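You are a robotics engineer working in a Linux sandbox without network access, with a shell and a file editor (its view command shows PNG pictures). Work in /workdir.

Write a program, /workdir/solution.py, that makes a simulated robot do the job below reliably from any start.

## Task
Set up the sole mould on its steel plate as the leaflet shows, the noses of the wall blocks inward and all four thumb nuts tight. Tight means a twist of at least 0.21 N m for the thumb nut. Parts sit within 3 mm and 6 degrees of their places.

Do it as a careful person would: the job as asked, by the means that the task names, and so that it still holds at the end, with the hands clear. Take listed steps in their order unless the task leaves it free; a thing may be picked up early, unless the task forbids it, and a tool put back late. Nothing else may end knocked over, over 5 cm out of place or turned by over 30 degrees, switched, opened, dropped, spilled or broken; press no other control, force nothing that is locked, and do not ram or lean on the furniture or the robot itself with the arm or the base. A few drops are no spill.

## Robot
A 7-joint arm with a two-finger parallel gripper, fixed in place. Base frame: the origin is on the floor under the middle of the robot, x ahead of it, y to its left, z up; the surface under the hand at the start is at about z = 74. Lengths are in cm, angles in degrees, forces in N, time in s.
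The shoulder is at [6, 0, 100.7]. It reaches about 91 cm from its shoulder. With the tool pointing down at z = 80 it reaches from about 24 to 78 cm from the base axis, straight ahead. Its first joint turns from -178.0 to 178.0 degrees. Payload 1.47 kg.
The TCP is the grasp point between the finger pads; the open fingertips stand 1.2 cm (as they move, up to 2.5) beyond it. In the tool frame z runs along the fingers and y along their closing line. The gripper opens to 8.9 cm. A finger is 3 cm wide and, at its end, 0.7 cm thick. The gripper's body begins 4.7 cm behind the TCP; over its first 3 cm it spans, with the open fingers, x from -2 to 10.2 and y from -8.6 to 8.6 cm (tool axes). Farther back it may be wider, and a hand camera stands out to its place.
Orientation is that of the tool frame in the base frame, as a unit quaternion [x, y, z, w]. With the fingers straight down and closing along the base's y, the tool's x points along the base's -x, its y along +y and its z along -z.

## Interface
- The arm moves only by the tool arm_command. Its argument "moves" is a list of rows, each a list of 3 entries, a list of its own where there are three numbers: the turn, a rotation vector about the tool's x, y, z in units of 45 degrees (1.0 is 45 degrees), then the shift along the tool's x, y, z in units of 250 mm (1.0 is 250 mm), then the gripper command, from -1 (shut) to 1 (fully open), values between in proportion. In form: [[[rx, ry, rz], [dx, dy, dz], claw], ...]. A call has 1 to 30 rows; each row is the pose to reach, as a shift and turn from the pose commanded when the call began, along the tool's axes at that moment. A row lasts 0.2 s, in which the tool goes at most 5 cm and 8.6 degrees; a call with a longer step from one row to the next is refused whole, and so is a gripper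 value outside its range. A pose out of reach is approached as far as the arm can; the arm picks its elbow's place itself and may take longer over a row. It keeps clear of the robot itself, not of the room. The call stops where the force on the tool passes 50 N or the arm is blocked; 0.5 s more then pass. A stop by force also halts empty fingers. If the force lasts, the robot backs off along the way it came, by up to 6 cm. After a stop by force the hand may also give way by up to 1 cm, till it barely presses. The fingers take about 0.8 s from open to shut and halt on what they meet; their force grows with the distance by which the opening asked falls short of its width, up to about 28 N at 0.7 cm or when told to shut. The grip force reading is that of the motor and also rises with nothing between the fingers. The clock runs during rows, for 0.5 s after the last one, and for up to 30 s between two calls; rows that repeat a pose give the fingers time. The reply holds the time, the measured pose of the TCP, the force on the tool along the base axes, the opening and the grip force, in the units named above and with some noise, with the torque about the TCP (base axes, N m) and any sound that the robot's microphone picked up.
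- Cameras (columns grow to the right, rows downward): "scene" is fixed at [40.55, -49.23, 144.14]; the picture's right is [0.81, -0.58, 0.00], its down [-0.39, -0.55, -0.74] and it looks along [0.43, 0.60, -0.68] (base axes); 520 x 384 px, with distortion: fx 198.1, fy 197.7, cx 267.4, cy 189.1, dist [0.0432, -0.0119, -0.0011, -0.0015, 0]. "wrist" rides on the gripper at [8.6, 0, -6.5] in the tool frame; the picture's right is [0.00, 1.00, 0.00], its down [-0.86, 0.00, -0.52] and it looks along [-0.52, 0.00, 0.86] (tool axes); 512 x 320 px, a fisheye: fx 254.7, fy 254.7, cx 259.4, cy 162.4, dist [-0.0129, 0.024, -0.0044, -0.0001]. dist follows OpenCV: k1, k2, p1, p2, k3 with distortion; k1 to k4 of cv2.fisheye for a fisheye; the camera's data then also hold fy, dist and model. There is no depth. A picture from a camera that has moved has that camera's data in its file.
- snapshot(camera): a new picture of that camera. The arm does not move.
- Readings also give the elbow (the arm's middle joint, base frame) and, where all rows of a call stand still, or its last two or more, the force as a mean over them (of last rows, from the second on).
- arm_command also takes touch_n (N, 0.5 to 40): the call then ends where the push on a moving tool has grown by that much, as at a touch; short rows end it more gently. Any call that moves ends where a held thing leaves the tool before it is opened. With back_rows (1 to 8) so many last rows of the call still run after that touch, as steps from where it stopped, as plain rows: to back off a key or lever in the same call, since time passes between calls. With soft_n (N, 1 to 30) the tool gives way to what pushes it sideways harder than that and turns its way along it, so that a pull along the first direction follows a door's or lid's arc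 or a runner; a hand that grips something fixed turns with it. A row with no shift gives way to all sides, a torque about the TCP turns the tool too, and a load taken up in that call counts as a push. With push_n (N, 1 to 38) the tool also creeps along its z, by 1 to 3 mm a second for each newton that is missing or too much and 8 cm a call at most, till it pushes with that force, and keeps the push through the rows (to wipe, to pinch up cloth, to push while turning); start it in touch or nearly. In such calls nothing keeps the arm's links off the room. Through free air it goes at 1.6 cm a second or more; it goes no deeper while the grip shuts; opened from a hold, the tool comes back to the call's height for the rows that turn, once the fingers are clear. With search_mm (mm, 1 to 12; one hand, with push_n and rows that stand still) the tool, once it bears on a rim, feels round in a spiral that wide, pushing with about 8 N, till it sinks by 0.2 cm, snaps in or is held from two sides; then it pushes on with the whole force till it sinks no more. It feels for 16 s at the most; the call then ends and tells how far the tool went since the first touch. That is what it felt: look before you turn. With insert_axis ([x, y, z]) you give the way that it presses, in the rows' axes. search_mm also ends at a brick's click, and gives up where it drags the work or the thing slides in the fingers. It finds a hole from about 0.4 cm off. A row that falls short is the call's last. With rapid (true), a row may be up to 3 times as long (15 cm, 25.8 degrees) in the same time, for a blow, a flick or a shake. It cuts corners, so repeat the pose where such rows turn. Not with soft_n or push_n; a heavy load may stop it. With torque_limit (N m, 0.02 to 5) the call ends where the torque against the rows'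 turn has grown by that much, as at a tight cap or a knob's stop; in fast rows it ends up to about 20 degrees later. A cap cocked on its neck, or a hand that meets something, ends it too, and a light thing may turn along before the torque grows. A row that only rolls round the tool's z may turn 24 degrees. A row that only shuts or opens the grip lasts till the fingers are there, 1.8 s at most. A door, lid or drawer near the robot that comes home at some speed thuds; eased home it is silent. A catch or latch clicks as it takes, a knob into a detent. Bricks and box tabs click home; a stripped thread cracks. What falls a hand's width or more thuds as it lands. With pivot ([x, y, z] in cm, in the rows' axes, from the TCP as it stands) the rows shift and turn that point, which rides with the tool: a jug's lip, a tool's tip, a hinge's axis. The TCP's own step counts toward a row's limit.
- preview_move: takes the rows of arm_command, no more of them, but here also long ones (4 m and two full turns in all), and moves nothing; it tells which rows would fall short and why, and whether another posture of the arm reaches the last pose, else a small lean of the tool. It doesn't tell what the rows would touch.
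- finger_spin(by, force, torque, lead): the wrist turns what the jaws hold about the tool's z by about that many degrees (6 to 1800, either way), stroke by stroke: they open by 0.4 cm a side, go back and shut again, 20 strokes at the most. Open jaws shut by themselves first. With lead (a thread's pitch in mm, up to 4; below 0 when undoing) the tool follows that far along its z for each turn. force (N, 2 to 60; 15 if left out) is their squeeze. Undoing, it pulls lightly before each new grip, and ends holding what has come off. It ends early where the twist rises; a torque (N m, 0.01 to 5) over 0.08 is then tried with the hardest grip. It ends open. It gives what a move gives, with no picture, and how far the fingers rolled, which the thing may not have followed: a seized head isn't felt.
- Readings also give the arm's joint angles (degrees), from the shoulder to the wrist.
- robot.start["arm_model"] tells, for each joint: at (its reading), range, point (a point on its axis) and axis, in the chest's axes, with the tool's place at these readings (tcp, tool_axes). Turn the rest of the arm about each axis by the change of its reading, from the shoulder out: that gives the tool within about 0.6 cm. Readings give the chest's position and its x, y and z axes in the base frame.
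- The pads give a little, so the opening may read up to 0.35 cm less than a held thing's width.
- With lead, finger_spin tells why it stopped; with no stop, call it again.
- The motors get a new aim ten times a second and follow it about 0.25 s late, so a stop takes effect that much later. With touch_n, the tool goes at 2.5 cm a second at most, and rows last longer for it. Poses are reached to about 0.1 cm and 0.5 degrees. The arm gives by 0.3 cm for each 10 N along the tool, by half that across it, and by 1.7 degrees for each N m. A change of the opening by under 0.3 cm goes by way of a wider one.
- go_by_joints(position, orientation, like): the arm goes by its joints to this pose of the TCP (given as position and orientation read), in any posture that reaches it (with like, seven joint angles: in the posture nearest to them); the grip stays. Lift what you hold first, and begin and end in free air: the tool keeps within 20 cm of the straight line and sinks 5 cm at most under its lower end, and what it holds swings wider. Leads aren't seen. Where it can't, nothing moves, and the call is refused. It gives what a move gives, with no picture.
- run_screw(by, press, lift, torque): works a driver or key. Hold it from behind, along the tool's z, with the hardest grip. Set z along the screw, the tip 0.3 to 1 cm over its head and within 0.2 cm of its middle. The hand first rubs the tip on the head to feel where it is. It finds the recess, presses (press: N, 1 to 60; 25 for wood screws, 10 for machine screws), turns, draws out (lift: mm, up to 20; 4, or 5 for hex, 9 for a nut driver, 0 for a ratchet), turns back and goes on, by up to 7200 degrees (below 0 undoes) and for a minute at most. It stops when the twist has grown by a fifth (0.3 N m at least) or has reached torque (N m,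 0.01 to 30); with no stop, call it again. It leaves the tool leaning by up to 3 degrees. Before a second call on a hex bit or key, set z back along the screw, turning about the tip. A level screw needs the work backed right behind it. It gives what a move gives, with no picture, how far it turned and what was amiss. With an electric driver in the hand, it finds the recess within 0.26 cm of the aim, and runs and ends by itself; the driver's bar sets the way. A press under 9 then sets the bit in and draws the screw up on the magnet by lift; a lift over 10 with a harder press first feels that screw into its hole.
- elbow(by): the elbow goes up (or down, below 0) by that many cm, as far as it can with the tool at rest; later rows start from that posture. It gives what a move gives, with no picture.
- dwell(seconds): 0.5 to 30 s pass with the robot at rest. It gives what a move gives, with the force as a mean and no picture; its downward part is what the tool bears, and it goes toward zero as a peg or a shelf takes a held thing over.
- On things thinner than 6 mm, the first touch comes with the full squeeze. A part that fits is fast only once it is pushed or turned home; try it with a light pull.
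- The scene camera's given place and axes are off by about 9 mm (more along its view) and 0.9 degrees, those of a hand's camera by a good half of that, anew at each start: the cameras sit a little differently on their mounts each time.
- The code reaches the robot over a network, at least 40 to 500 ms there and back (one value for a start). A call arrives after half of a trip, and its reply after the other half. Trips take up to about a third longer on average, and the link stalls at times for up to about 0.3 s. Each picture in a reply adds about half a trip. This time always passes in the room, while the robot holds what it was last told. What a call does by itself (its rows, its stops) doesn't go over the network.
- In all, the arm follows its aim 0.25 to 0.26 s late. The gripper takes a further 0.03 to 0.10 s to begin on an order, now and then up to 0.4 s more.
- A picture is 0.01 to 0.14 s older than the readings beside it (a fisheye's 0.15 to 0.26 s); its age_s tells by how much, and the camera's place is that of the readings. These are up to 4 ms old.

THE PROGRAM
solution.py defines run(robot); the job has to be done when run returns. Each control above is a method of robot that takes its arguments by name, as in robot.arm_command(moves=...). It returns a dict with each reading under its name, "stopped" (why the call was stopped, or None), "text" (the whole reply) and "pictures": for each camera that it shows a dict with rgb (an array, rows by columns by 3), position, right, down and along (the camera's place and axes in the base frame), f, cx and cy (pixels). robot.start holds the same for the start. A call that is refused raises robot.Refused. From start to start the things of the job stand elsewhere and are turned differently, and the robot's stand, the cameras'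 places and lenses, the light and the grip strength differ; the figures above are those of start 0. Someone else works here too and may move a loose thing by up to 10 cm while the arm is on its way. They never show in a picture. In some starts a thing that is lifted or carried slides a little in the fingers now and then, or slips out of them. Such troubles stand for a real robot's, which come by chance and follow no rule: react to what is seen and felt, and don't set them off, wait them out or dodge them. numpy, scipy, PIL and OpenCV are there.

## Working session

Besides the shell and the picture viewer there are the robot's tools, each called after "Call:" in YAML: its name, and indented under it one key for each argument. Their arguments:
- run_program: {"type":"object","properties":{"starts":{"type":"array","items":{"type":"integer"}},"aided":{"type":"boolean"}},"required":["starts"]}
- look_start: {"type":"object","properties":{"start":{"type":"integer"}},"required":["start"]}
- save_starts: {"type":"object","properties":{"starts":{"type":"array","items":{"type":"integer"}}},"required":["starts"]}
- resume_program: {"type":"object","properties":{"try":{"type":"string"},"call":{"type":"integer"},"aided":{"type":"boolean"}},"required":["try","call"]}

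Start 0 reads:
t: 0.0
position: [17.78, 38.13, 108.4]
orientation: [0.0, 1.0, 0.0, 0.0]
wrist_force: [-1.5, 0.3, 0.4]
torque: [0.04, 0.0, 0.01]
finger_gap: 8.88
grasp_force: 0.0
joint angles: [73.0, -15.4, -0.1, 113.6, 0.0, 81.7, -107.2]
elbow: [5.39, -2.48, 130.27]
chest position: [-0.0, 0.0, 100.7]
chest axes: [[1.0, 0.0004, 0.0], [-0.0004, 1.0, 0.0], [0.0, 0.0, 1.0]]
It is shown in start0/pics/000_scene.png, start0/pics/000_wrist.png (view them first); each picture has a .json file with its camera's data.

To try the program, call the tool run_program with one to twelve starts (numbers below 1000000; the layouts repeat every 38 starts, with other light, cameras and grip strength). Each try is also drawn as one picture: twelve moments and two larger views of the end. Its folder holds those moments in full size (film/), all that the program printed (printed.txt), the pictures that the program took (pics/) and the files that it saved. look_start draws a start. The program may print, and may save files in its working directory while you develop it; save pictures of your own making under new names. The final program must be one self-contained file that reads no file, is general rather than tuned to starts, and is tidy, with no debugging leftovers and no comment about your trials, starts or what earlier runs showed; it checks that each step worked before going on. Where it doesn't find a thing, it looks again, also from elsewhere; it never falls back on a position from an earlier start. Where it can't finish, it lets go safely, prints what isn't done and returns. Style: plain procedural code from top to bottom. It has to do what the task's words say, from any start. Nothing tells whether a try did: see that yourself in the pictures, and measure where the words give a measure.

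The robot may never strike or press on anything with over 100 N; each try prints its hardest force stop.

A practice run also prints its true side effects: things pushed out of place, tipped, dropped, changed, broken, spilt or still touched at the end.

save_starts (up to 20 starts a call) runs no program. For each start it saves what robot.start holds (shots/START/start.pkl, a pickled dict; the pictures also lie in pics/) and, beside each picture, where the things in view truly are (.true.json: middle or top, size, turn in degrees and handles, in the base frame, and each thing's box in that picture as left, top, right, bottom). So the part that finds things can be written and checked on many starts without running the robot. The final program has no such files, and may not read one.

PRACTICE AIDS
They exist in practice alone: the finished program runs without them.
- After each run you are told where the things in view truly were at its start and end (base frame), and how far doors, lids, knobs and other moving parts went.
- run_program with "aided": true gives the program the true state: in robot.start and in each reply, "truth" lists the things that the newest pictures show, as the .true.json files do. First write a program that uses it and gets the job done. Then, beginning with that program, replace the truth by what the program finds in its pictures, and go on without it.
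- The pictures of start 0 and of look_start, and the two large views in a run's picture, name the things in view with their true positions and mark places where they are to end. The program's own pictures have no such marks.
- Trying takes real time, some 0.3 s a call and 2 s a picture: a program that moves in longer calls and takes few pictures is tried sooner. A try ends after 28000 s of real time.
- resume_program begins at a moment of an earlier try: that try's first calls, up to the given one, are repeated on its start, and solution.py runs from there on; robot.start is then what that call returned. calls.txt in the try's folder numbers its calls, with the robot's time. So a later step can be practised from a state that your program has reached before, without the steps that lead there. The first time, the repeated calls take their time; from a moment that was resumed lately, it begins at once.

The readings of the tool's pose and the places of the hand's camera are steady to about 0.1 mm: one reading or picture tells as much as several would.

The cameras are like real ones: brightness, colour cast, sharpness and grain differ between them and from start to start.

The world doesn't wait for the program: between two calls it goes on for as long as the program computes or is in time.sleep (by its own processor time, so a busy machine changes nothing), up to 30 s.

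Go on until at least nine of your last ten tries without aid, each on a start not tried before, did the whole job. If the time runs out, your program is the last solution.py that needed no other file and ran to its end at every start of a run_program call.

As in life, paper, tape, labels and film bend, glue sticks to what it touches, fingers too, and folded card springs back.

```bash
cd /workdir; ls -laR . | head -50; cat start0/pics/*.json; nproc; python3 -c "import cv2, scipy, numpy; print(cv2.__version__, scipy.__version__, numpy.__version__)"
```

```text
.:
total 16
drwxr-xr-x  4 agent agent 4096 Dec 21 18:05 .
drwxr-xr-x 22 root  root  4096 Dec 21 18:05 ..
drwxr-xr-x  2 agent agent 4096 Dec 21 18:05 pics
drwxr-xr-x  3 agent agent 4096 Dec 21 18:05 start0

./pics:
total 8
drwxr-xr-x 2 agent agent 4096 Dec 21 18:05 .
drwxr-xr-x 4 agent agent 4096 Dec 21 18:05 ..

./start0:
total 12
drwxr-xr-x 3 agent agent 4096 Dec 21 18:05 .
drwxr-xr-x 4 agent agent 4096 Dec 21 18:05 ..
drwxr-xr-x 2 agent agent 4096 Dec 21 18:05 pics

./start0/pics:
total 524
drwxr-xr-x 2 agent agent   4096 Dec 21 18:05 .
drwxr-xr-x 3 agent agent   4096 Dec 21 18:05 ..
-rw-r--r-- 1 agent agent    277 Jan  1  1970 000_scene.json
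-rw-r--r-- 1 agent agent 271542 Jan  1  1970 000_scene.png
-rw-r--r-- 1 agent agent    269 Jan  1  1970 000_wrist.json
-rw-r--r-- 1 agent agent 245036 Jan  1  1970 000_wrist.png
{"position": [40.55, -49.23, 144.14], "right": [0.8119, -0.5838, 0.0], "down": [-0.3945, -0.5487, -0.7371], "along": [0.4303, 0.5985, -0.6758], "f": 198.1, "cx": 267.4, "cy": 189.1, "fy": 197.7, "dist": [0.0432, -0.0119, -0.0011, -0.0015, 0], "model": "radial", "age_s": 0.042}{"position": [9.19, 38.13, 114.91], "right": [-0.0014, 1.0, 0.0019], "down": [0.8565, 0.0002, 0.5162], "along": [0.5162, 0.0024, -0.8565], "f": 254.7, "cx": 259.4, "cy": 162.4, "fy": 254.7, "dist": [-0.0129, 0.024, -0.0044, -0.0001], "model": "fisheye", "age_s": 0.176}2
4.12.0 1.16.1 2.3.5
```

View /workdir/start0/pics/000_scene.png

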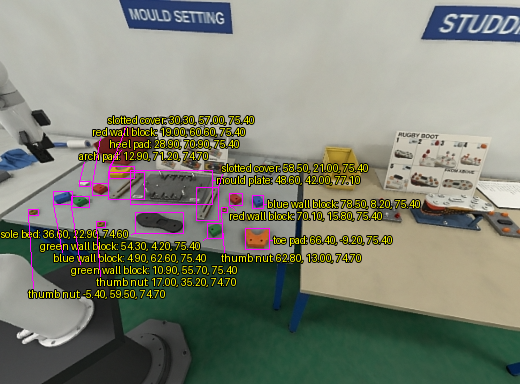

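View /workdir/start0/pics/000_wrist.png

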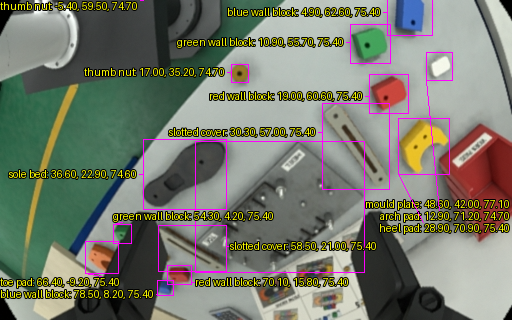

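Call:
save_starts:
  starts: [0,1,2,3,4,5,6,7,8,9,10,11,12,13,14,15,16,17,18,19]

```text
shots/0: start.pkl, pics/000_scene.true.json, pics/000_wrist.true.json
shots/1: start.pkl, pics/000_scene.true.json, pics/000_wrist.true.json
shots/2: start.pkl, pics/000_scene.true.json, pics/000_wrist.true.json
shots/3: start.pkl, pics/000_scene.true.json, pics/000_wrist.true.json
shots/4: start.pkl, pics/000_scene.true.json, pics/000_wrist.true.json
shots/5: start.pkl, pics/000_scene.true.json, pics/000_wrist.true.json
shots/6: start.pkl, pics/000_scene.true.json, pics/000_wrist.true.json
shots/7: start.pkl, pics/000_scene.true.json, pics/000_wrist.true.json
shots/8: start.pkl, pics/000_scene.true.json, pics/000_wrist.true.json
shots/9: start.pkl, pics/000_scene.true.json, pics/000_wrist.true.json
shots/10: start.pkl, pics/000_scene.true.json, pics/000_wrist.true.json
shots/11: start.pkl, pics/000_scene.true.json, pics/000_wrist.true.json
shots/12: start.pkl, pics/000_scene.true.json, pics/000_wrist.true.json
shots/13: start.pkl, pics/000_scene.true.json, pics/000_wrist.true.json
shots/14: start.pkl, pics/000_scene.true.json, pics/000_wrist.true.json
shots/15: start.pkl, pics/000_scene.true.json, pics/000_wrist.true.json
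shots/16: start.pkl, pics/000_scene.true.json, pics/000_wrist.true.json
shots/17: start.pkl, pics/000_scene.true.json, pics/000_wrist.true.json
shots/18: start.pkl, pics/000_scene.true.json, pics/000_wrist.true.json
shots/19: start.pkl, pics/000_scene.true.json, pics/000_wrist.true.json
```

Call:
look_start:
  start: 1

```text
t: 0.0
position: [10.01, 51.07, 102.62]
orientation: [-0.001, 1.0, 0.0, 0.0]
wrist_force: [0.0, 0.7, -0.1]
torque: [-0.02, -0.01, 0.03]
finger_gap: 8.9
grasp_force: 0.0
joint angles: [84.6, 6.6, 1.0, 99.2, -0.1, 74.2, -94.4]
elbow: [6.83, 8.57, 129.19]
chest position: [0.01, -0.0, 100.68]
chest axes: [[1.0, 0.0004, 0.0], [-0.0004, 1.0, 0.0], [0.0, 0.0, 1.0]]
pictures: runs/002_start1/pics/000_scene.png, runs/002_start1/pics/000_wrist.png
```

```bash
cd /workdir; ls shots/0 shots/0/pics; cat shots/0/pics/*.true.json; python3 -c "
import pickle
d=pickle.load(open('shots/0/start.pkl','rb'))
for k,v in d.items():
    if k=='pictures':
        for c,p in v.items(): print(c,{a:(b if a!='rgb' else b.shape) for a,b in p.items()})
    else: print(k,v)
"
```

```text
shots/0:
pics
start.pkl

shots/0/pics:
000_scene.json
000_scene.png
000_scene.true.json
000_wrist.json
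000_wrist.png
000_wrist.true.json
{"time_s": 0.0, "things": [{"name": "mould plate", "centre": [48.6, 42.0, 77.1], "size": [34.0, 20.0, 6.2], "yaw": -40.0, "tilt": 0, "foot_top_z": [74.0, 80.2], "box": [130, 170, 212, 204]}, {"name": "sole bed", "centre": [36.6, 22.9, 74.6], "size": [22.2, 7.5, 1.3], "yaw": 127.0, "tilt": 0, "foot_top_z": [74.0, 75.3], "box": [135, 212, 183, 233]}, {"name": "arch pad", "centre": [12.9, 71.2, 74.7], "size": [4.4, 2.8, 1.4], "yaw": 124.0, "tilt": 0, "foot_top_z": [74.0, 75.4], "box": [79, 181, 90, 186]}, {"name": "heel pad", "centre": [28.9, 70.9, 75.4], "size": [7.7, 9.8, 2.8], "yaw": 55.0, "tilt": 0, "foot_top_z": [74.0, 76.8], "box": [109, 166, 134, 178]}, {"name": "toe pad", "centre": [66.4, -9.2, 75.4], "size": [7.7, 9.8, 2.8], "yaw": -129.0, "tilt": 0, "foot_top_z": [74.0, 76.8], "box": [245, 228, 269, 249]}, {"name": "red wall block", "centre": [70.1, 15.8, 75.4], "size": [4.0, 5.3, 2.8], "yaw": -171.0, "tilt": 0, "foot_top_z": [74.0, 76.8], "box": [229, 193, 242, 205]}, {"name": "blue wall block", "centre": [78.5, 8.2, 75.4], "size": [4.0, 5.4, 2.8], "yaw": 171.0, "tilt": 0, "foot_top_z": [74.0, 76.8], "box": [252, 195, 263, 208]}, {"name": "green wall block", "centre": [54.3, 4.2, 75.4], "size": [4.0, 4.6, 2.8], "yaw": 92.0, "tilt": 0, "foot_top_z": [74.0, 76.8], "box": [207, 223, 222, 238]}, {"name": "slotted cover", "centre": [58.5, 21.0, 75.4], "size": [20.8, 3.2, 0.8], "yaw": 46.0, "tilt": 0, "foot_top_z": [75.0, 75.8], "box": [196, 187, 218, 220]}, {"name": "red wall block", "centre": [19.0, 60.6, 75.4], "size": [4.0, 5.3, 2.8], "yaw": -149.0, "tilt": 0, "foot_top_z": [74.0, 76.8], "box": [92, 183, 108, 195]}, {"name": "blue wall block", "centre": [4.9, 62.6, 75.4], "size": [4.0, 5.4, 2.8], "yaw": -89.0, "tilt": 0, "foot_top_z":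 [74.0, 76.8], "box": [53, 191, 72, 204]}, {"name": "green wall block", "centre": [10.9, 55.7, 75.4], "size": [4.0, 4.6, 2.8], "yaw": -155.0, "tilt": 0, "foot_top_z": [74.0, 76.8], "box": [71, 196, 89, 207]}, {"name": "slotted cover", "centre": [30.3, 57.0, 75.4], "size": [20.8, 3.2, 0.8], "yaw": 42.0, "tilt": 0, "foot_top_z": [75.0, 75.8], "box": [108, 172, 144, 199]}, {"name": "thumb nut", "centre": [17.0, 35.2, 74.7], "size": [2.8, 2.8, 1.5], "yaw": 83.0, "tilt": 0, "foot_top_z": [74.0, 75.5], "box": [96, 221, 105, 227]}, {"name": "thumb nut", "centre": [-5.4, 59.5, 74.7], "size": [2.8, 2.8, 1.5], "yaw": -147.0, "tilt": 0, "foot_top_z": [74.0, 75.5], "box": [28, 209, 38, 215]}, {"name": "thumb nut", "centre": [62.8, 13.0, 74.7], "size": [2.8, 2.8, 1.5], "yaw": 82.0, "tilt": 0, "foot_top_z": [74.0, 75.5], "box": [221, 207, 227, 212]}]}{"time_s": 0.0, "things": [{"name": "mould plate", "centre": [48.6, 42.0, 77.1], "size": [34.0, 20.0, 6.2], "yaw": -40.0, "tilt": 0, "foot_top_z": [74.0, 80.2], "box": [195, 141, 364, 272]}, {"name": "sole bed", "centre": [36.6, 22.9, 74.6], "size": [22.2, 7.5, 1.3], "yaw": 127.0, "tilt": 0, "foot_top_z": [74.0, 75.3], "box": [143, 139, 226, 209]}, {"name": "arch pad", "centre": [12.9, 71.2, 74.7], "size": [4.4, 2.8, 1.4], "yaw": 124.0, "tilt": 0, "foot_top_z": [74.0, 75.4], "box": [426, 52, 452, 80]}, {"name": "heel pad", "centre": [28.9, 70.9, 75.4], "size": [7.7, 9.8, 2.8], "yaw": 55.0, "tilt": 0, "foot_top_z": [74.0, 76.8], "box": [398, 118, 449, 174]}, {"name": "toe pad", "centre": [66.4, -9.2, 75.4], "size": [7.7, 9.8, 2.8], "yaw": -129.0, "tilt": 0, "foot_top_z": [74.0, 76.8], "box": [85, 241, 118, 273]}, {"name": "red wall block", "centre": [70.1, 15.8, 75.4], "size": [4.0, 5.3, 2.8], "yaw": -171.0, "tilt": 0, "foot_top_z": [74.0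, 76.8], "box": [167, 265, 191, 284]}, {"name": "blue wall block", "centre": [78.5, 8.2, 75.4], "size": [4.0, 5.4, 2.8], "yaw": 171.0, "tilt": 0, "foot_top_z": [74.0, 76.8], "box": [157, 280, 173, 295]}, {"name": "green wall block", "centre": [54.3, 4.2, 75.4], "size": [4.0, 4.6, 2.8], "yaw": 92.0, "tilt": 0, "foot_top_z": [74.0, 76.8], "box": [113, 224, 131, 243]}, {"name": "slotted cover", "centre": [58.5, 21.0, 75.4], "size": [20.8, 3.2, 0.8], "yaw": 46.0, "tilt": 0, "foot_top_z": [75.0, 75.8], "box": [158, 225, 226, 271]}, {"name": "red wall block", "centre": [19.0, 60.6, 75.4], "size": [4.0, 5.3, 2.8], "yaw": -149.0, "tilt": 0, "foot_top_z": [74.0, 76.8], "box": [369, 74, 408, 113]}, {"name": "blue wall block", "centre": [4.9, 62.6, 75.4], "size": [4.0, 5.4, 2.8], "yaw": -89.0, "tilt": 0, "foot_top_z": [74.0, 76.8], "box": [387, -9, 432, 35]}, {"name": "green wall block", "centre": [10.9, 55.7, 75.4], "size": [4.0, 4.6, 2.8], "yaw": -155.0, "tilt": 0, "foot_top_z": [74.0, 76.8], "box": [350, 24, 390, 63]}, {"name": "slotted cover", "centre": [30.3, 57.0, 75.4], "size": [20.8, 3.2, 0.8], "yaw": 42.0, "tilt": 0, "foot_top_z": [75.0, 75.8], "box": [322, 103, 389, 189]}, {"name": "thumb nut", "centre": [17.0, 35.2, 74.7], "size": [2.8, 2.8, 1.5], "yaw": 83.0, "tilt": 0, "foot_top_z": [74.0, 75.5], "box": [231, 64, 248, 82]}, {"name": "thumb nut", "centre": [-5.4, 59.5, 74.7], "size": [2.8, 2.8, 1.5], "yaw": -147.0, "tilt": 0, "foot_top_z": [74.0, 75.5], "box": [382, -60, 408, -37]}, {"name": "thumb nut", "centre": [62.8, 13.0, 74.7], "size": [2.8, 2.8, 1.5], "yaw": 82.0, "tilt": 0, "foot_top_z": [74.0, 75.5]}]}stopped None
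text t: 0.0
position: [17.78, 38.13, 108.4]
orientation: [0.0, 1.0, 0.0, 0.0]
wrist_force: [-1.5, 0.3, 0.4]
torque: [0.04, 0.0, 0.01]
finger_gap: 8.88
grasp_force: 0.0
joint angles: [73.0, -15.4, -0.1, 113.6, 0.0, 81.7, -107.2]
elbow: [5.39, -2.48, 130.27]
chest position: [-0.0, 0.0, 100.7]
chest axes: [[1.0, 0.0004, 0.0], [-0.0004, 1.0, 0.0], [0.0, 0.0, 1.0]]
t 0.0
position [17.78, 38.13, 108.4]
orientation [0.0, 1.0, 0.0, 0.0]
wrist_force [-1.5, 0.3, 0.4]
torque [0.04, 0.0, 0.01]
finger_gap 8.88
grasp_force 0.0
joint angles [73.0, -15.4, -0.1, 113.6, 0.0, 81.7, -107.2]
elbow [5.39, -2.48, 130.27]
chest position [-0.0, 0.0, 100.7]
chest axes [[1.0, 0.0004, 0.0], [-0.0004, 1.0, 0.0], [0.0, 0.0, 1.0]]
scene {'position': array([ 40.55, -49.23, 144.14]), 'right': array([ 0.8119, -0.5838,  0.    ]), 'down': array([-0.3945, -0.5487, -0.7371]), 'along': array([ 0.4303,  0.5985, -0.6758]), 'f': 198.1, 'cx': 267.4, 'cy': 189.1, 'fy': 197.7, 'dist': array([ 0.0432, -0.0119, -0.0011, -0.0015,  0.    ]), 'model': 'radial', 'age_s': 0.042, 'rgb': (384, 520, 3)}
wrist {'position': array([  9.19,  38.13, 114.91]), 'right': array([-0.0014,  1.    ,  0.0019]), 'down': array([8.565e-01, 2.000e-04, 5.162e-01]), 'along': array([ 0.5162,  0.0024, -0.8565]), 'f': 254.7, 'cx': 259.4, 'cy': 162.4, 'fy': 254.7, 'dist': array([-0.0129,  0.024 , -0.0044, -0.0001]), 'model': 'fisheye', 'age_s': 0.176, 'rgb': (320, 512, 3)}
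arm_model {'at': [72.98, -15.37, -0.13, 113.63, -0.04, 81.74, -107.16], 'range': [[-175.0, 175.0], [-116.0, 118.0], [-175.0, 175.0], [-3.0, 181.0], [-175.0, 175.0], [-95.0, 178.0], [-175.0, 175.0]], 'point': [[6.0, 0.0, 0.0], [6.0, 0.0, 0.0], [3.73, -7.43, 28.25], [5.22, -2.59, 29.64], [15.54, 30.86, 32.39], [15.54, 30.86, 32.39], [17.78, 38.13, 22.69]], 'axis': [[0.0, 0.0, 1.0], [-0.9562, 0.2927, 0.0], [-0.0776, -0.2534, 0.9642], [-0.9556, 0.2948, 0.0006], [0.2916, 0.9457, -0.1437], [-0.9556, 0.2947, -0.0001], [0.0001, -0.0001, -1.0]], 'slides': [False, False, False, False, False, False, False], 'tcp': [17.78, 38.13, 7.71], 'tool_axes': [[-1.0, -0.0004, -0.0001], [-0.0004, 1.0, -0.0001], [0.0001, -0.0001, -1.0]]}
```

View /workdir/runs/002_start1/pics/000_scene.png

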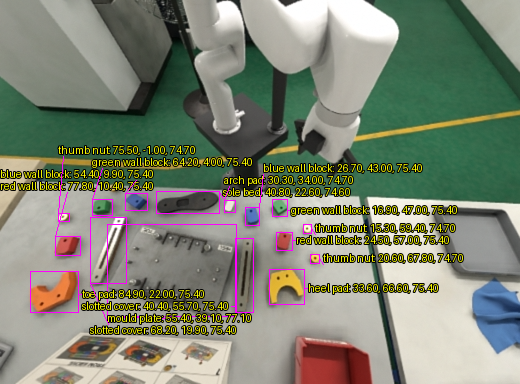

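View /workdir/runs/002_start1/pics/000_wrist.png

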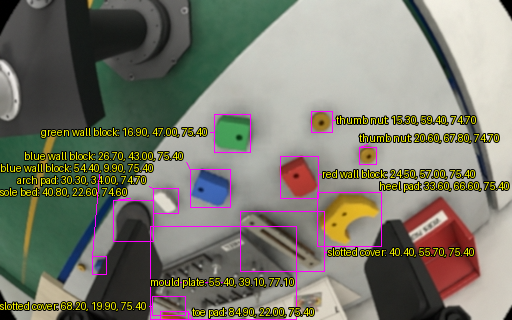

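```bash
cd /workdir; mkdir -p tmp tools; cat > tools/mont.py <<'E'
import pickle,cv2,numpy as np,sys
for cam in ['scene','wrist']:
  for part in range(2):
    ims=[]
    for s in range(part*9,part*9+9):
        d=pickle.load(open(f'shots/{s}/start.pkl','rb'))
        im=d['pictures'][cam]['rgb'][:,:,::-1].copy()
        im=cv2.resize(im,(520,384 if cam=='scene' else 325))
        cv2.putText(im,str(s),(5,20),0,0.7,(0,255,255),2)
        ims.append(im)
    cv2.imwrite(f'tmp/{cam}{part}.png',np.vstack([np.hstack(ims[i:i+3]) for i in range(0,9,3)]))
E
python3 tools/mont.py; python3 - <<'E'
import json,pickle
for s in range(20):
    d=pickle.load(open(f'shots/{s}/start.pkl','rb'))
    th={}
    for c in ['scene','wrist']:
        for t in json.load(open(f'shots/{s}/pics/000_{c}.true.json'))['things']:
            th[(t['name'],tuple(t['centre']))]=t
    p=[t for t in th.values() if t['name']=='mould plate']
    print(s,d['position'],d['orientation'],len(th),p[0]['centre'],p[0]['yaw'],p[0]['size'],d['pictures']['scene']['position'],d['pictures']['scene']['f'],d['pictures']['wrist']['f'],d['pictures']['wrist']['rgb'].shape,d['pictures']['scene']['rgb'].shape)
E
```

```text
0 [17.78, 38.13, 108.4] [0.0, 1.0, 0.0, 0.0] 16 [48.6, 42.0, 77.1] -40.0 [34.0, 20.0, 6.2] [ 40.55 -49.23 144.14] 198.1 254.7 (320, 512, 3) (384, 520, 3)
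1 [10.01, 51.07, 102.62] [-0.001, 1.0, 0.0, 0.0] 16 [55.4, 39.1, 77.1] -55.0 [34.0, 20.0, 6.2] [ 39.61  64.56 143.86] 196.0 254.7 (320, 512, 3) (384, 520, 3)
2 [39.83, 32.22, 98.59] [0.0, 1.0, 0.0, 0.0] 16 [47.9, 35.3, 77.1] 136.0 [34.0, 20.0, 6.2] [ 39.86 -63.98 128.25] 260.3 254.7 (320, 512, 3) (384, 520, 3)
3 [35.94, 15.83, 101.37] [0.0, 1.0, 0.0, 0.0] 16 [50.6, 5.9, 77.1] -86.0 [34.0, 20.0, 6.2] [ 39.91 -64.   128.21] 238.1 254.7 (320, 512, 3) (384, 520, 3)
4 [44.15, -14.0, 103.11] [0.0, 1.0, 0.0, 0.0] 16 [58.6, 0.7, 77.1] -85.0 [34.0, 20.0, 6.2] [ 22.04  64.17 144.03] 241.8 254.7 (320, 512, 3) (384, 520, 3)
5 [34.11, 36.29, 106.24] [0.0, 1.0, 0.0, 0.0] 16 [53.2, 44.6, 77.1] 125.0 [34.0, 20.0, 6.2] [ 40.02 -49.01 144.19] 223.1 254.7 (320, 512, 3) (384, 520, 3)
6 [43.44, 12.75, 103.95] [0.0, 1.0, 0.0, 0.0] 16 [48.3, 41.2, 77.1] -52.0 [34.0, 20.0, 6.2] [  5.56  50.26 127.88] 178.1 254.7 (320, 512, 3) (384, 520, 3)
7 [47.27, -24.19, 102.29] [0.0, 1.0, 0.0, 0.0] 16 [52.5, -8.2, 77.1] -95.0 [34.0, 20.0, 6.2] [ 40.42  49.41 143.95] 202.4 254.7 (320, 512, 3) (384, 520, 3)
8 [2.34, 39.12, 106.08] [0.0, 1.0, 0.0, 0.0] 16 [40.1, 34.5, 77.1] -46.0 [34.0, 20.0, 6.2] [ 21.95  49.52 143.81] 179.0 254.7 (320, 512, 3) (384, 520, 3)
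9 [41.45, -20.57, 103.53] [0.0, 1.0, 0.0, 0.0] 16 [50.0, -8.4, 77.1] 90.0 [34.0, 20.0, 6.2] [ 21.74  49.36 143.93] 205.2 254.7 (320, 512, 3) (384, 520, 3)
10 [20.61, 31.72, 105.05] [0.0, 1.0, 0.0, 0.0] 16 [42.5, 36.9, 77.1] -46.0 [34.0, 20.0, 6.2] [ 39.76  49.62 127.8 ] 178.1 254.7 (320, 512, 3) (384, 520, 3)
11 [43.94, 30.37, 104.52] [0.0, 1.0, 0.0, 0.0] 16 [49.3, 40.7, 77.1] -45.0 [34.0, 20.0, 6.2] [ 22.44 -49.14 144.16] 197.8 254.7 (320, 512, 3) (384, 520, 3)
12 [43.06, 30.85, 100.13] [0.0, 1.0, 0.0, 0.0] 16 [52.2, 26.9, 77.1] -45.0 [34.0, 20.0, 6.2] [ 40.17 -49.1  144.1 ] 267.8 254.7 (320, 512, 3) (384, 520, 3)
13 [45.85, 6.26, 100.74] [0.0, 1.0, 0.0, 0.0] 16 [46.7, 38.8, 77.1] 117.0 [34.0, 20.0, 6.2] [  5.69  49.98 143.93] 199.6 254.7 (320, 512, 3) (384, 520, 3)
14 [45.34, 4.91, 103.24] [0.0, 1.0, 0.0, 0.0] 16 [55.2, 9.7, 77.1] -98.0 [34.0, 20.0, 6.2] [  5.8   49.72 144.04] 218.8 254.7 (320, 512, 3) (384, 520, 3)
15 [31.71, 34.34, 105.64] [0.0, 1.0, 0.0, 0.0] 16 [48.1, 36.1, 77.1] 136.0 [34.0, 20.0, 6.2] [ 40.29 -48.95 144.33] 234.0 254.7 (320, 512, 3) (384, 520, 3)
16 [45.26, -9.78, 102.89] [0.0, 1.0, 0.0, 0.0] 16 [54.7, -17.7, 77.1] 95.0 [34.0, 20.0, 6.2] [ 22.12  63.92 128.33] 229.1 254.7 (320, 512, 3) (384, 520, 3)
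17 [47.84, 21.65, 107.98] [0.0, 1.0, 0.0, 0.0] 16 [53.4, -16.8, 77.1] -95.0 [34.0, 20.0, 6.2] [  5.78  49.35 128.23] 235.6 254.7 (320, 512, 3) (384, 520, 3)
18 [17.09, 39.63, 103.11] [0.0, 1.0, 0.0, 0.0] 16 [44.5, 34.4, 77.1] -42.0 [34.0, 20.0, 6.2] [ 39.77  64.52 127.84] 178.1 254.7 (320, 512, 3) (384, 520, 3)
19 [24.8, 44.9, 101.06] [0.0, 1.0, 0.0, 0.0] 16 [49.4, 32.7, 77.1] -48.0 [34.0, 20.0, 6.2] [ 40.33 -63.87 128.49] 244.4 254.7 (320, 512, 3) (384, 520, 3)
```

View /workdir/tmp/scene0.png

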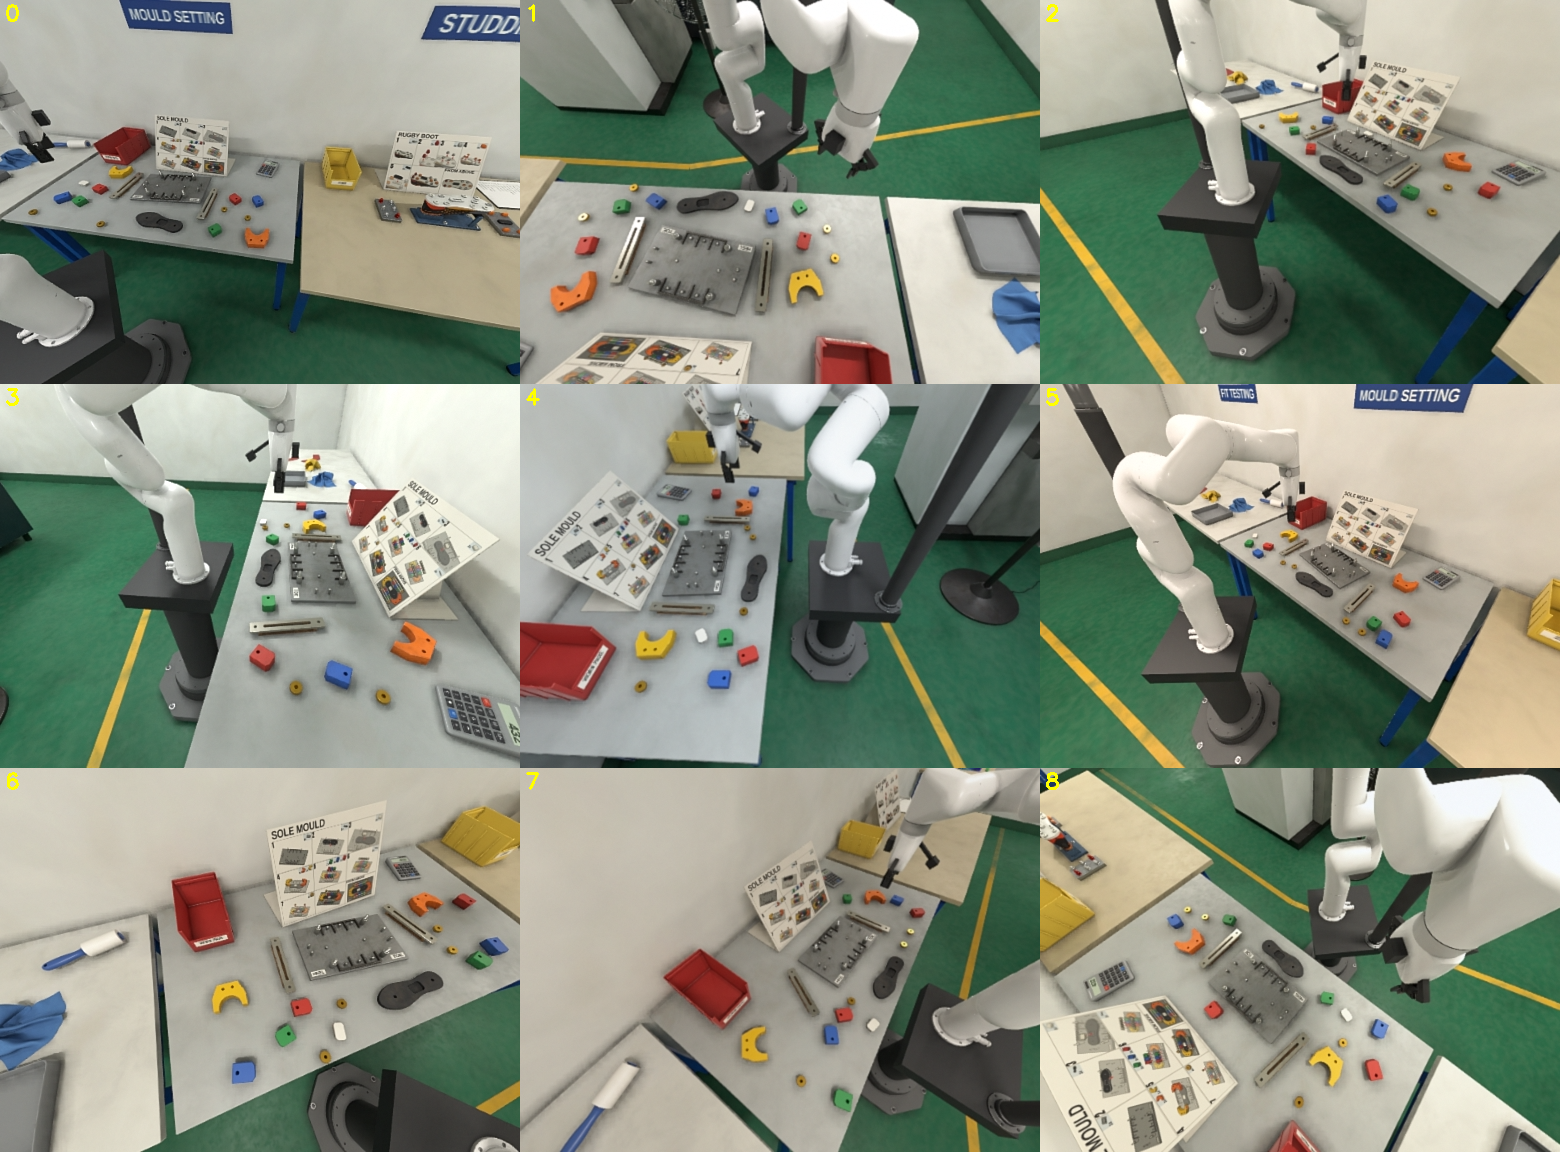

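View /workdir/tmp/wrist0.png

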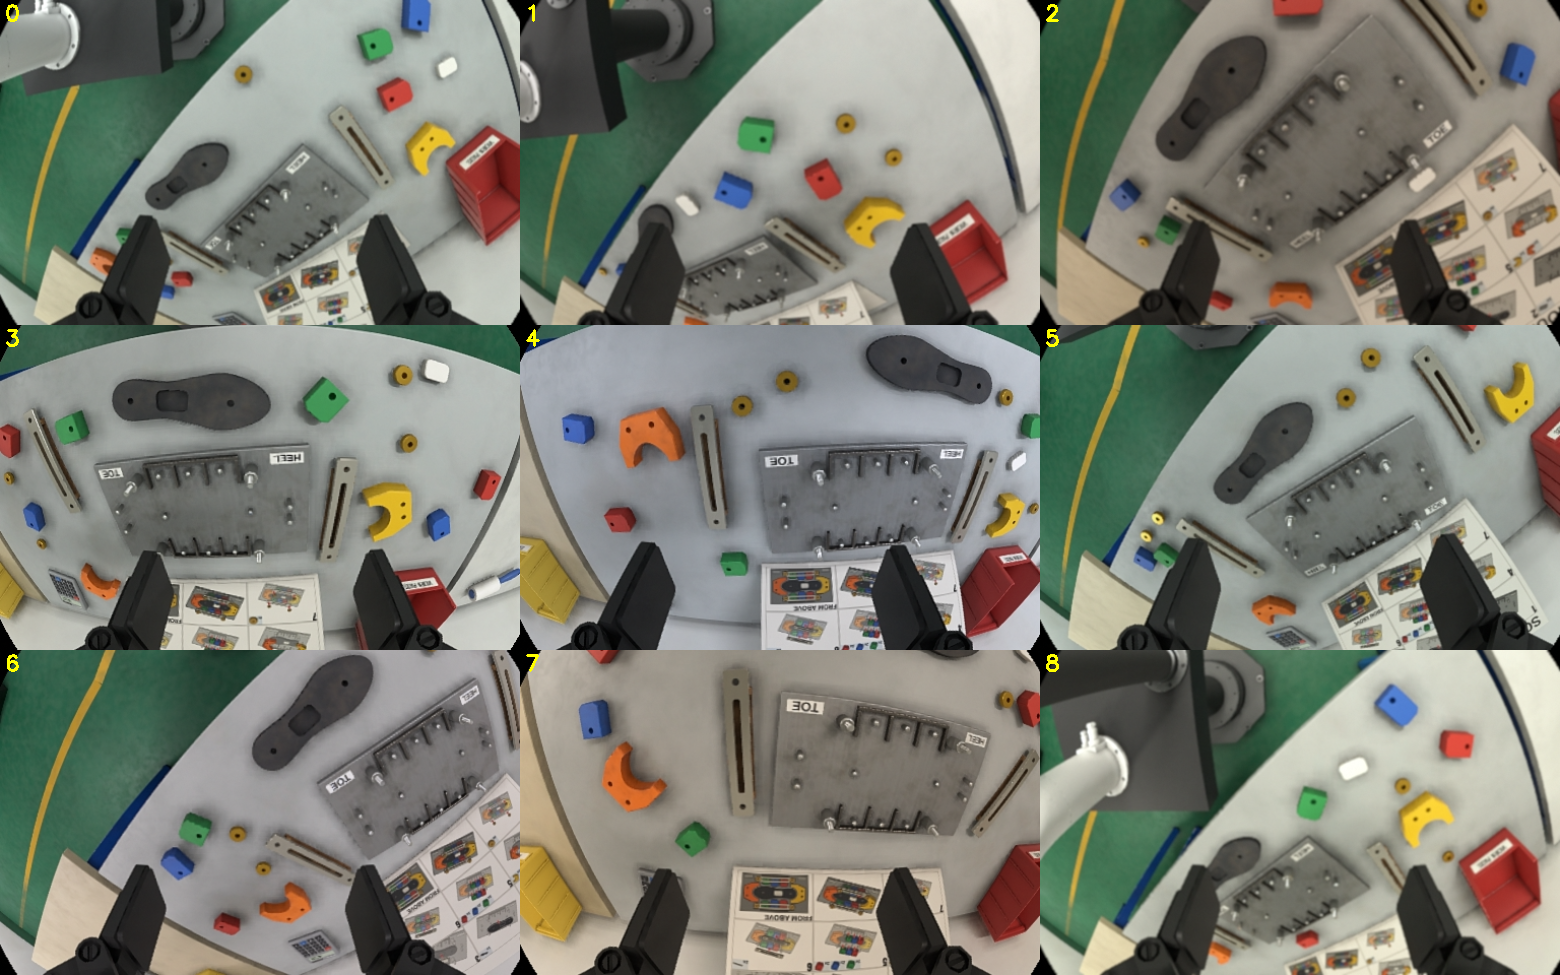

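```bash
cd /workdir; cat > tools/base.py <<'E'
import numpy as np, cv2, pickle
from scipy.spatial.transform import Rotation as Rot
S={}
def note(r):
    S['r']=r; S['p']=np.array(r['position'],float); S['R']=Rot.from_quat(r['orientation']).as_matrix(); return r
def down(yaw):
    return Rot.from_euler('z',yaw,degrees=True).as_matrix()@np.diag([-1.,1,-1])
def goto(robot,p,R,grip=1.0,step=4.5,**kw):
    p=np.array(p,float)
    while True:
        p0,R0=S['p'],S['R']
        d=R0.T@(p-p0); rv=Rot.from_matrix(R0.T@R).as_rotvec(degrees=True)
        n=int(max(1,np.ceil(np.linalg.norm(d)/step),np.ceil(np.linalg.norm(rv)/8)))
        rows=[[list(rv*k/n/45),list(d*k/n/25),grip] for k in range(1,min(n,30)+1)]
        r=note(robot.arm_command(moves=rows,**kw))
        if n<=30 or r['stopped']: return r
CAM=np.array([8.6,0,-6.5]); CR=np.array([[0,1,0],[-.857,0,-.515],[-.515,0,.857]])
def lookpose(campos,along,right):
    along=np.array(along,float);along/=np.linalg.norm(along)
    right=np.array(right,float);right-=along*(right@along);right/=np.linalg.norm(right)
    C=np.array([right,np.cross(along,right),along])
    R=Rot.from_matrix(C.T@CR).as_matrix()
    return np.array(campos)-R@CAM,R
shots=[]
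def snap(robot,cam='wrist'):
    r=robot.snapshot(camera=cam); shots.append(r); pickle.dump(shots,open('shots.pkl','wb')); return r
E
cat tools/base.py > solution.py; cat >> solution.py <<'E'
def run(robot):
    note(robot.start)
    print([ (t['name'],t['centre']) for t in robot.start['truth']])
    r=goto(robot,[50,6,110],down(0)); print(r['text'], r['pictures'].keys())
    snap(robot)
    for cp,al in [([52,6,106],[.75,0,-.66]),([58,6,100],[.75,0,-.66])]:
        p,R=lookpose(cp,al,[0,1,0])
        r=goto(robot,p,R); print(p,r['text'])
        robot.dwell(seconds=0.5)
        snap(robot)
E
```

```text
(no output)
```

Call:
run_program:
  starts: [3]
  aided: true

```text
start 3: the program ran to its end; ended at 9 s after 8 calls; force stops 0; side effects: none; picture: runs/003_start3/film.png
truly, at the start (base frame, cm): mould plate middle [50.6, 5.9, 77.1], turned -86.0 degrees; sole bed middle [33.1, 5.9, 74.6], turned 84.0 degrees; arch pad middle [27.4, 40.4, 74.7], turned -94.0 degrees; heel pad middle [50.7, 37.0, 75.4], turned -69.0 degrees; toe pad middle [73.0, -24.4, 75.4], turned -35.0 degrees; red wall block middle [35.3, -32.2, 75.4], turned 61.0 degrees; blue wall block middle [52.8, -34.5, 75.4], turned -110.0 degrees; green wall block middle [34.9, -13.9, 75.4], turned 8.0 degrees; slotted cover middle [40.8, -21.6, 75.4], turned 11.0 degrees; red wall block middle [45.8, 59.4, 75.4], turned 88.0 degrees; blue wall block middle [54.7, 49.8, 75.4], turned -60.0 degrees; green wall block middle [33.3, 23.7, 75.4], turned 50.0 degrees; slotted cover middle [51.8, 27.8, 75.4], turned 0.0 degrees; thumb nut middle [28.8, 34.8, 74.7], turned 93.0 degrees; thumb nut middle [38.8, 37.7, 74.7], turned 119.0 degrees; thumb nut middle [61.7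, -38.4, 74.7], turned 72.0 degrees
truly, at the end (base frame, cm): mould plate middle [50.6, 5.9, 77.1], turned -86.0 degrees; sole bed middle [33.1, 5.9, 74.6], turned 84.0 degrees; arch pad middle [27.4, 40.4, 74.7], turned -94.0 degrees; heel pad middle [50.7, 37.0, 75.4], turned -69.0 degrees; toe pad middle [73.0, -24.4, 75.4], turned -35.0 degrees; red wall block middle [35.3, -32.2, 75.4], turned 61.0 degrees; blue wall block middle [52.8, -34.5, 75.4], turned -110.0 degrees; green wall block middle [34.9, -13.9, 75.4], turned 8.0 degrees; slotted cover middle [40.8, -21.6, 75.4], turned 11.0 degrees; red wall block middle [45.8, 59.4, 75.4], turned 88.0 degrees; blue wall block middle [54.7, 49.8, 75.4], turned -60.0 degrees; green wall block middle [33.3, 23.7, 75.4], turned 50.0 degrees; slotted cover middle [51.8, 27.8, 75.4], turned 0.0 degrees; thumb nut middle [28.8, 34.8, 74.7], turned 93.0 degrees; thumb nut middle [38.8, 37.7, 74.7], turned 119.0 degrees; thumb nut middle [61.7, -38.4, 74.7], turned 72.0 degrees
[('mould plate', [50.6, 5.9, 77.1]), ('sole bed', [33.1, 5.9, 74.6]), ('arch pad', [27.4, 40.4, 74.7]), ('heel pad', [50.7, 37.0, 75.4]), ('toe pad', [73.0, -24.4, 75.4]), ('red wall block', [35.3, -32.2, 75.4]), ('blue wall block', [52.8, -34.5, 75.4]), ('green wall block', [34.9, -13.9, 75.4]), ('slotted cover', [40.8, -21.6, 75.4]), ('red wall block', [45.8, 59.4, 75.4]), ('blue wall block', [54.7, 49.8, 75.4]), ('green wall block', [33.3, 23.7, 75.4]), ('slotted cover', [51.8, 27.8, 75.4]), ('thumb nut', [28.8, 34.8, 74.7]), ('thumb nut', [38.8, 37.7, 74.7]), ('thumb nut', [61.7, -38.4, 74.7])]
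t: 1.7
position: [50.16, 6.15, 109.97]
orientation: [0.0, 1.0, 0.0, -0.001]
wrist_force: [-0.8, -0.1, -0.2]
torque: [-0.03, 0.0, 0.01]
finger_gap: 8.9
grasp_force: 0.2
joint angles: [55.5, -8.5, -43.5, 101.7, -5.8, 84.6, -167.1]
elbow: [8.39, -2.41, 129.72]
joints allow a turn about the tool's z of: [340.0, -10.0]
chest position: [-0.02, 0.0, 100.71]
chest axes: [[1.0, 0.0, 0.0], [0.0, 1.0, 0.0], [0.0, 0.0, 1.0]] dict_keys([])
[ 62.16592483   6.         102.41336196] t: 3.8
position: [62.12, 5.62, 102.45]
orientation: [-0.001, 0.989, -0.001, 0.151]
wrist_force: [0.2, -0.9, 0.8]
torque: [0.01, 0.0, -0.02]
finger_gap: 8.9
grasp_force: 0.1
joint angles: [51.1, 5.4, -46.3, 108.6, 2.7, 50.4, -176.0]
elbow: [12.87, 2.33, 129.55]
joints allow a turn about the tool's z of: [360.0, 0.0]
chest position: [-0.02, 0.0, 100.71]
chest axes: [[1.0, 0.0, 0.0], [0.0, 1.0, 0.0], [0.0, 0.0, 1.0]]
[68.16592483  6.         96.41336196] t: 7.1
position: [68.01, 6.22, 96.55]
orientation: [0.0, 0.988, 0.001, 0.156]
wrist_force: [-0.4, 0.1, 0.5]
torque: [-0.03, 0.03, 0.03]
finger_gap: 8.9
grasp_force: 0.0
joint angles: [17.1, 17.6, -12.2, 101.0, 2.8, 44.0, -175.7]
elbow: [19.53, 2.91, 127.3]
joints allow a turn about the tool's z of: [360.0, 0.0]
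chest position: [-0.02, 0.0, 100.71]
chest axes: [[1.0, 0.0, 0.0], [0.0, 1.0, 0.0], [0.0, 0.0, 1.0]]
```

```bash
cd /workdir; ls runs/003_start3 runs/003_start3/pics; cat runs/003_start3/calls.txt; python3 - <<'E'
import cv2,numpy as np,glob
fs=sorted(glob.glob('runs/003_start3/pics/*wrist.png'))
print(fs)
ims=[cv2.resize(cv2.imread(f)[::-1,::-1],None,fx=2.5,fy=2.5,interpolation=cv2.INTER_CUBIC) for f in fs[-2:]]
cv2.imwrite('tmp/a.png',np.vstack(ims))
E
```

```text
runs/003_start3:
calls.txt
film
film.png
pics
printed.txt
shots.pkl
solution.py

runs/003_start3/pics:
000_scene.json
000_scene.png
000_wrist.json
000_wrist.png
002_wrist.json
002_wrist.png
006_wrist.json
006_wrist.png
009_wrist.json
009_wrist.png
1 1.7 s arm_command
2 2.0 s snapshot
3 3.8 s arm_command
4 5.1 s dwell
5 5.4 s snapshot
6 7.1 s arm_command
7 8.3 s dwell
8 8.7 s snapshot
['runs/003_start3/pics/000_wrist.png', 'runs/003_start3/pics/002_wrist.png', 'runs/003_start3/pics/006_wrist.png', 'runs/003_start3/pics/009_wrist.png']
```

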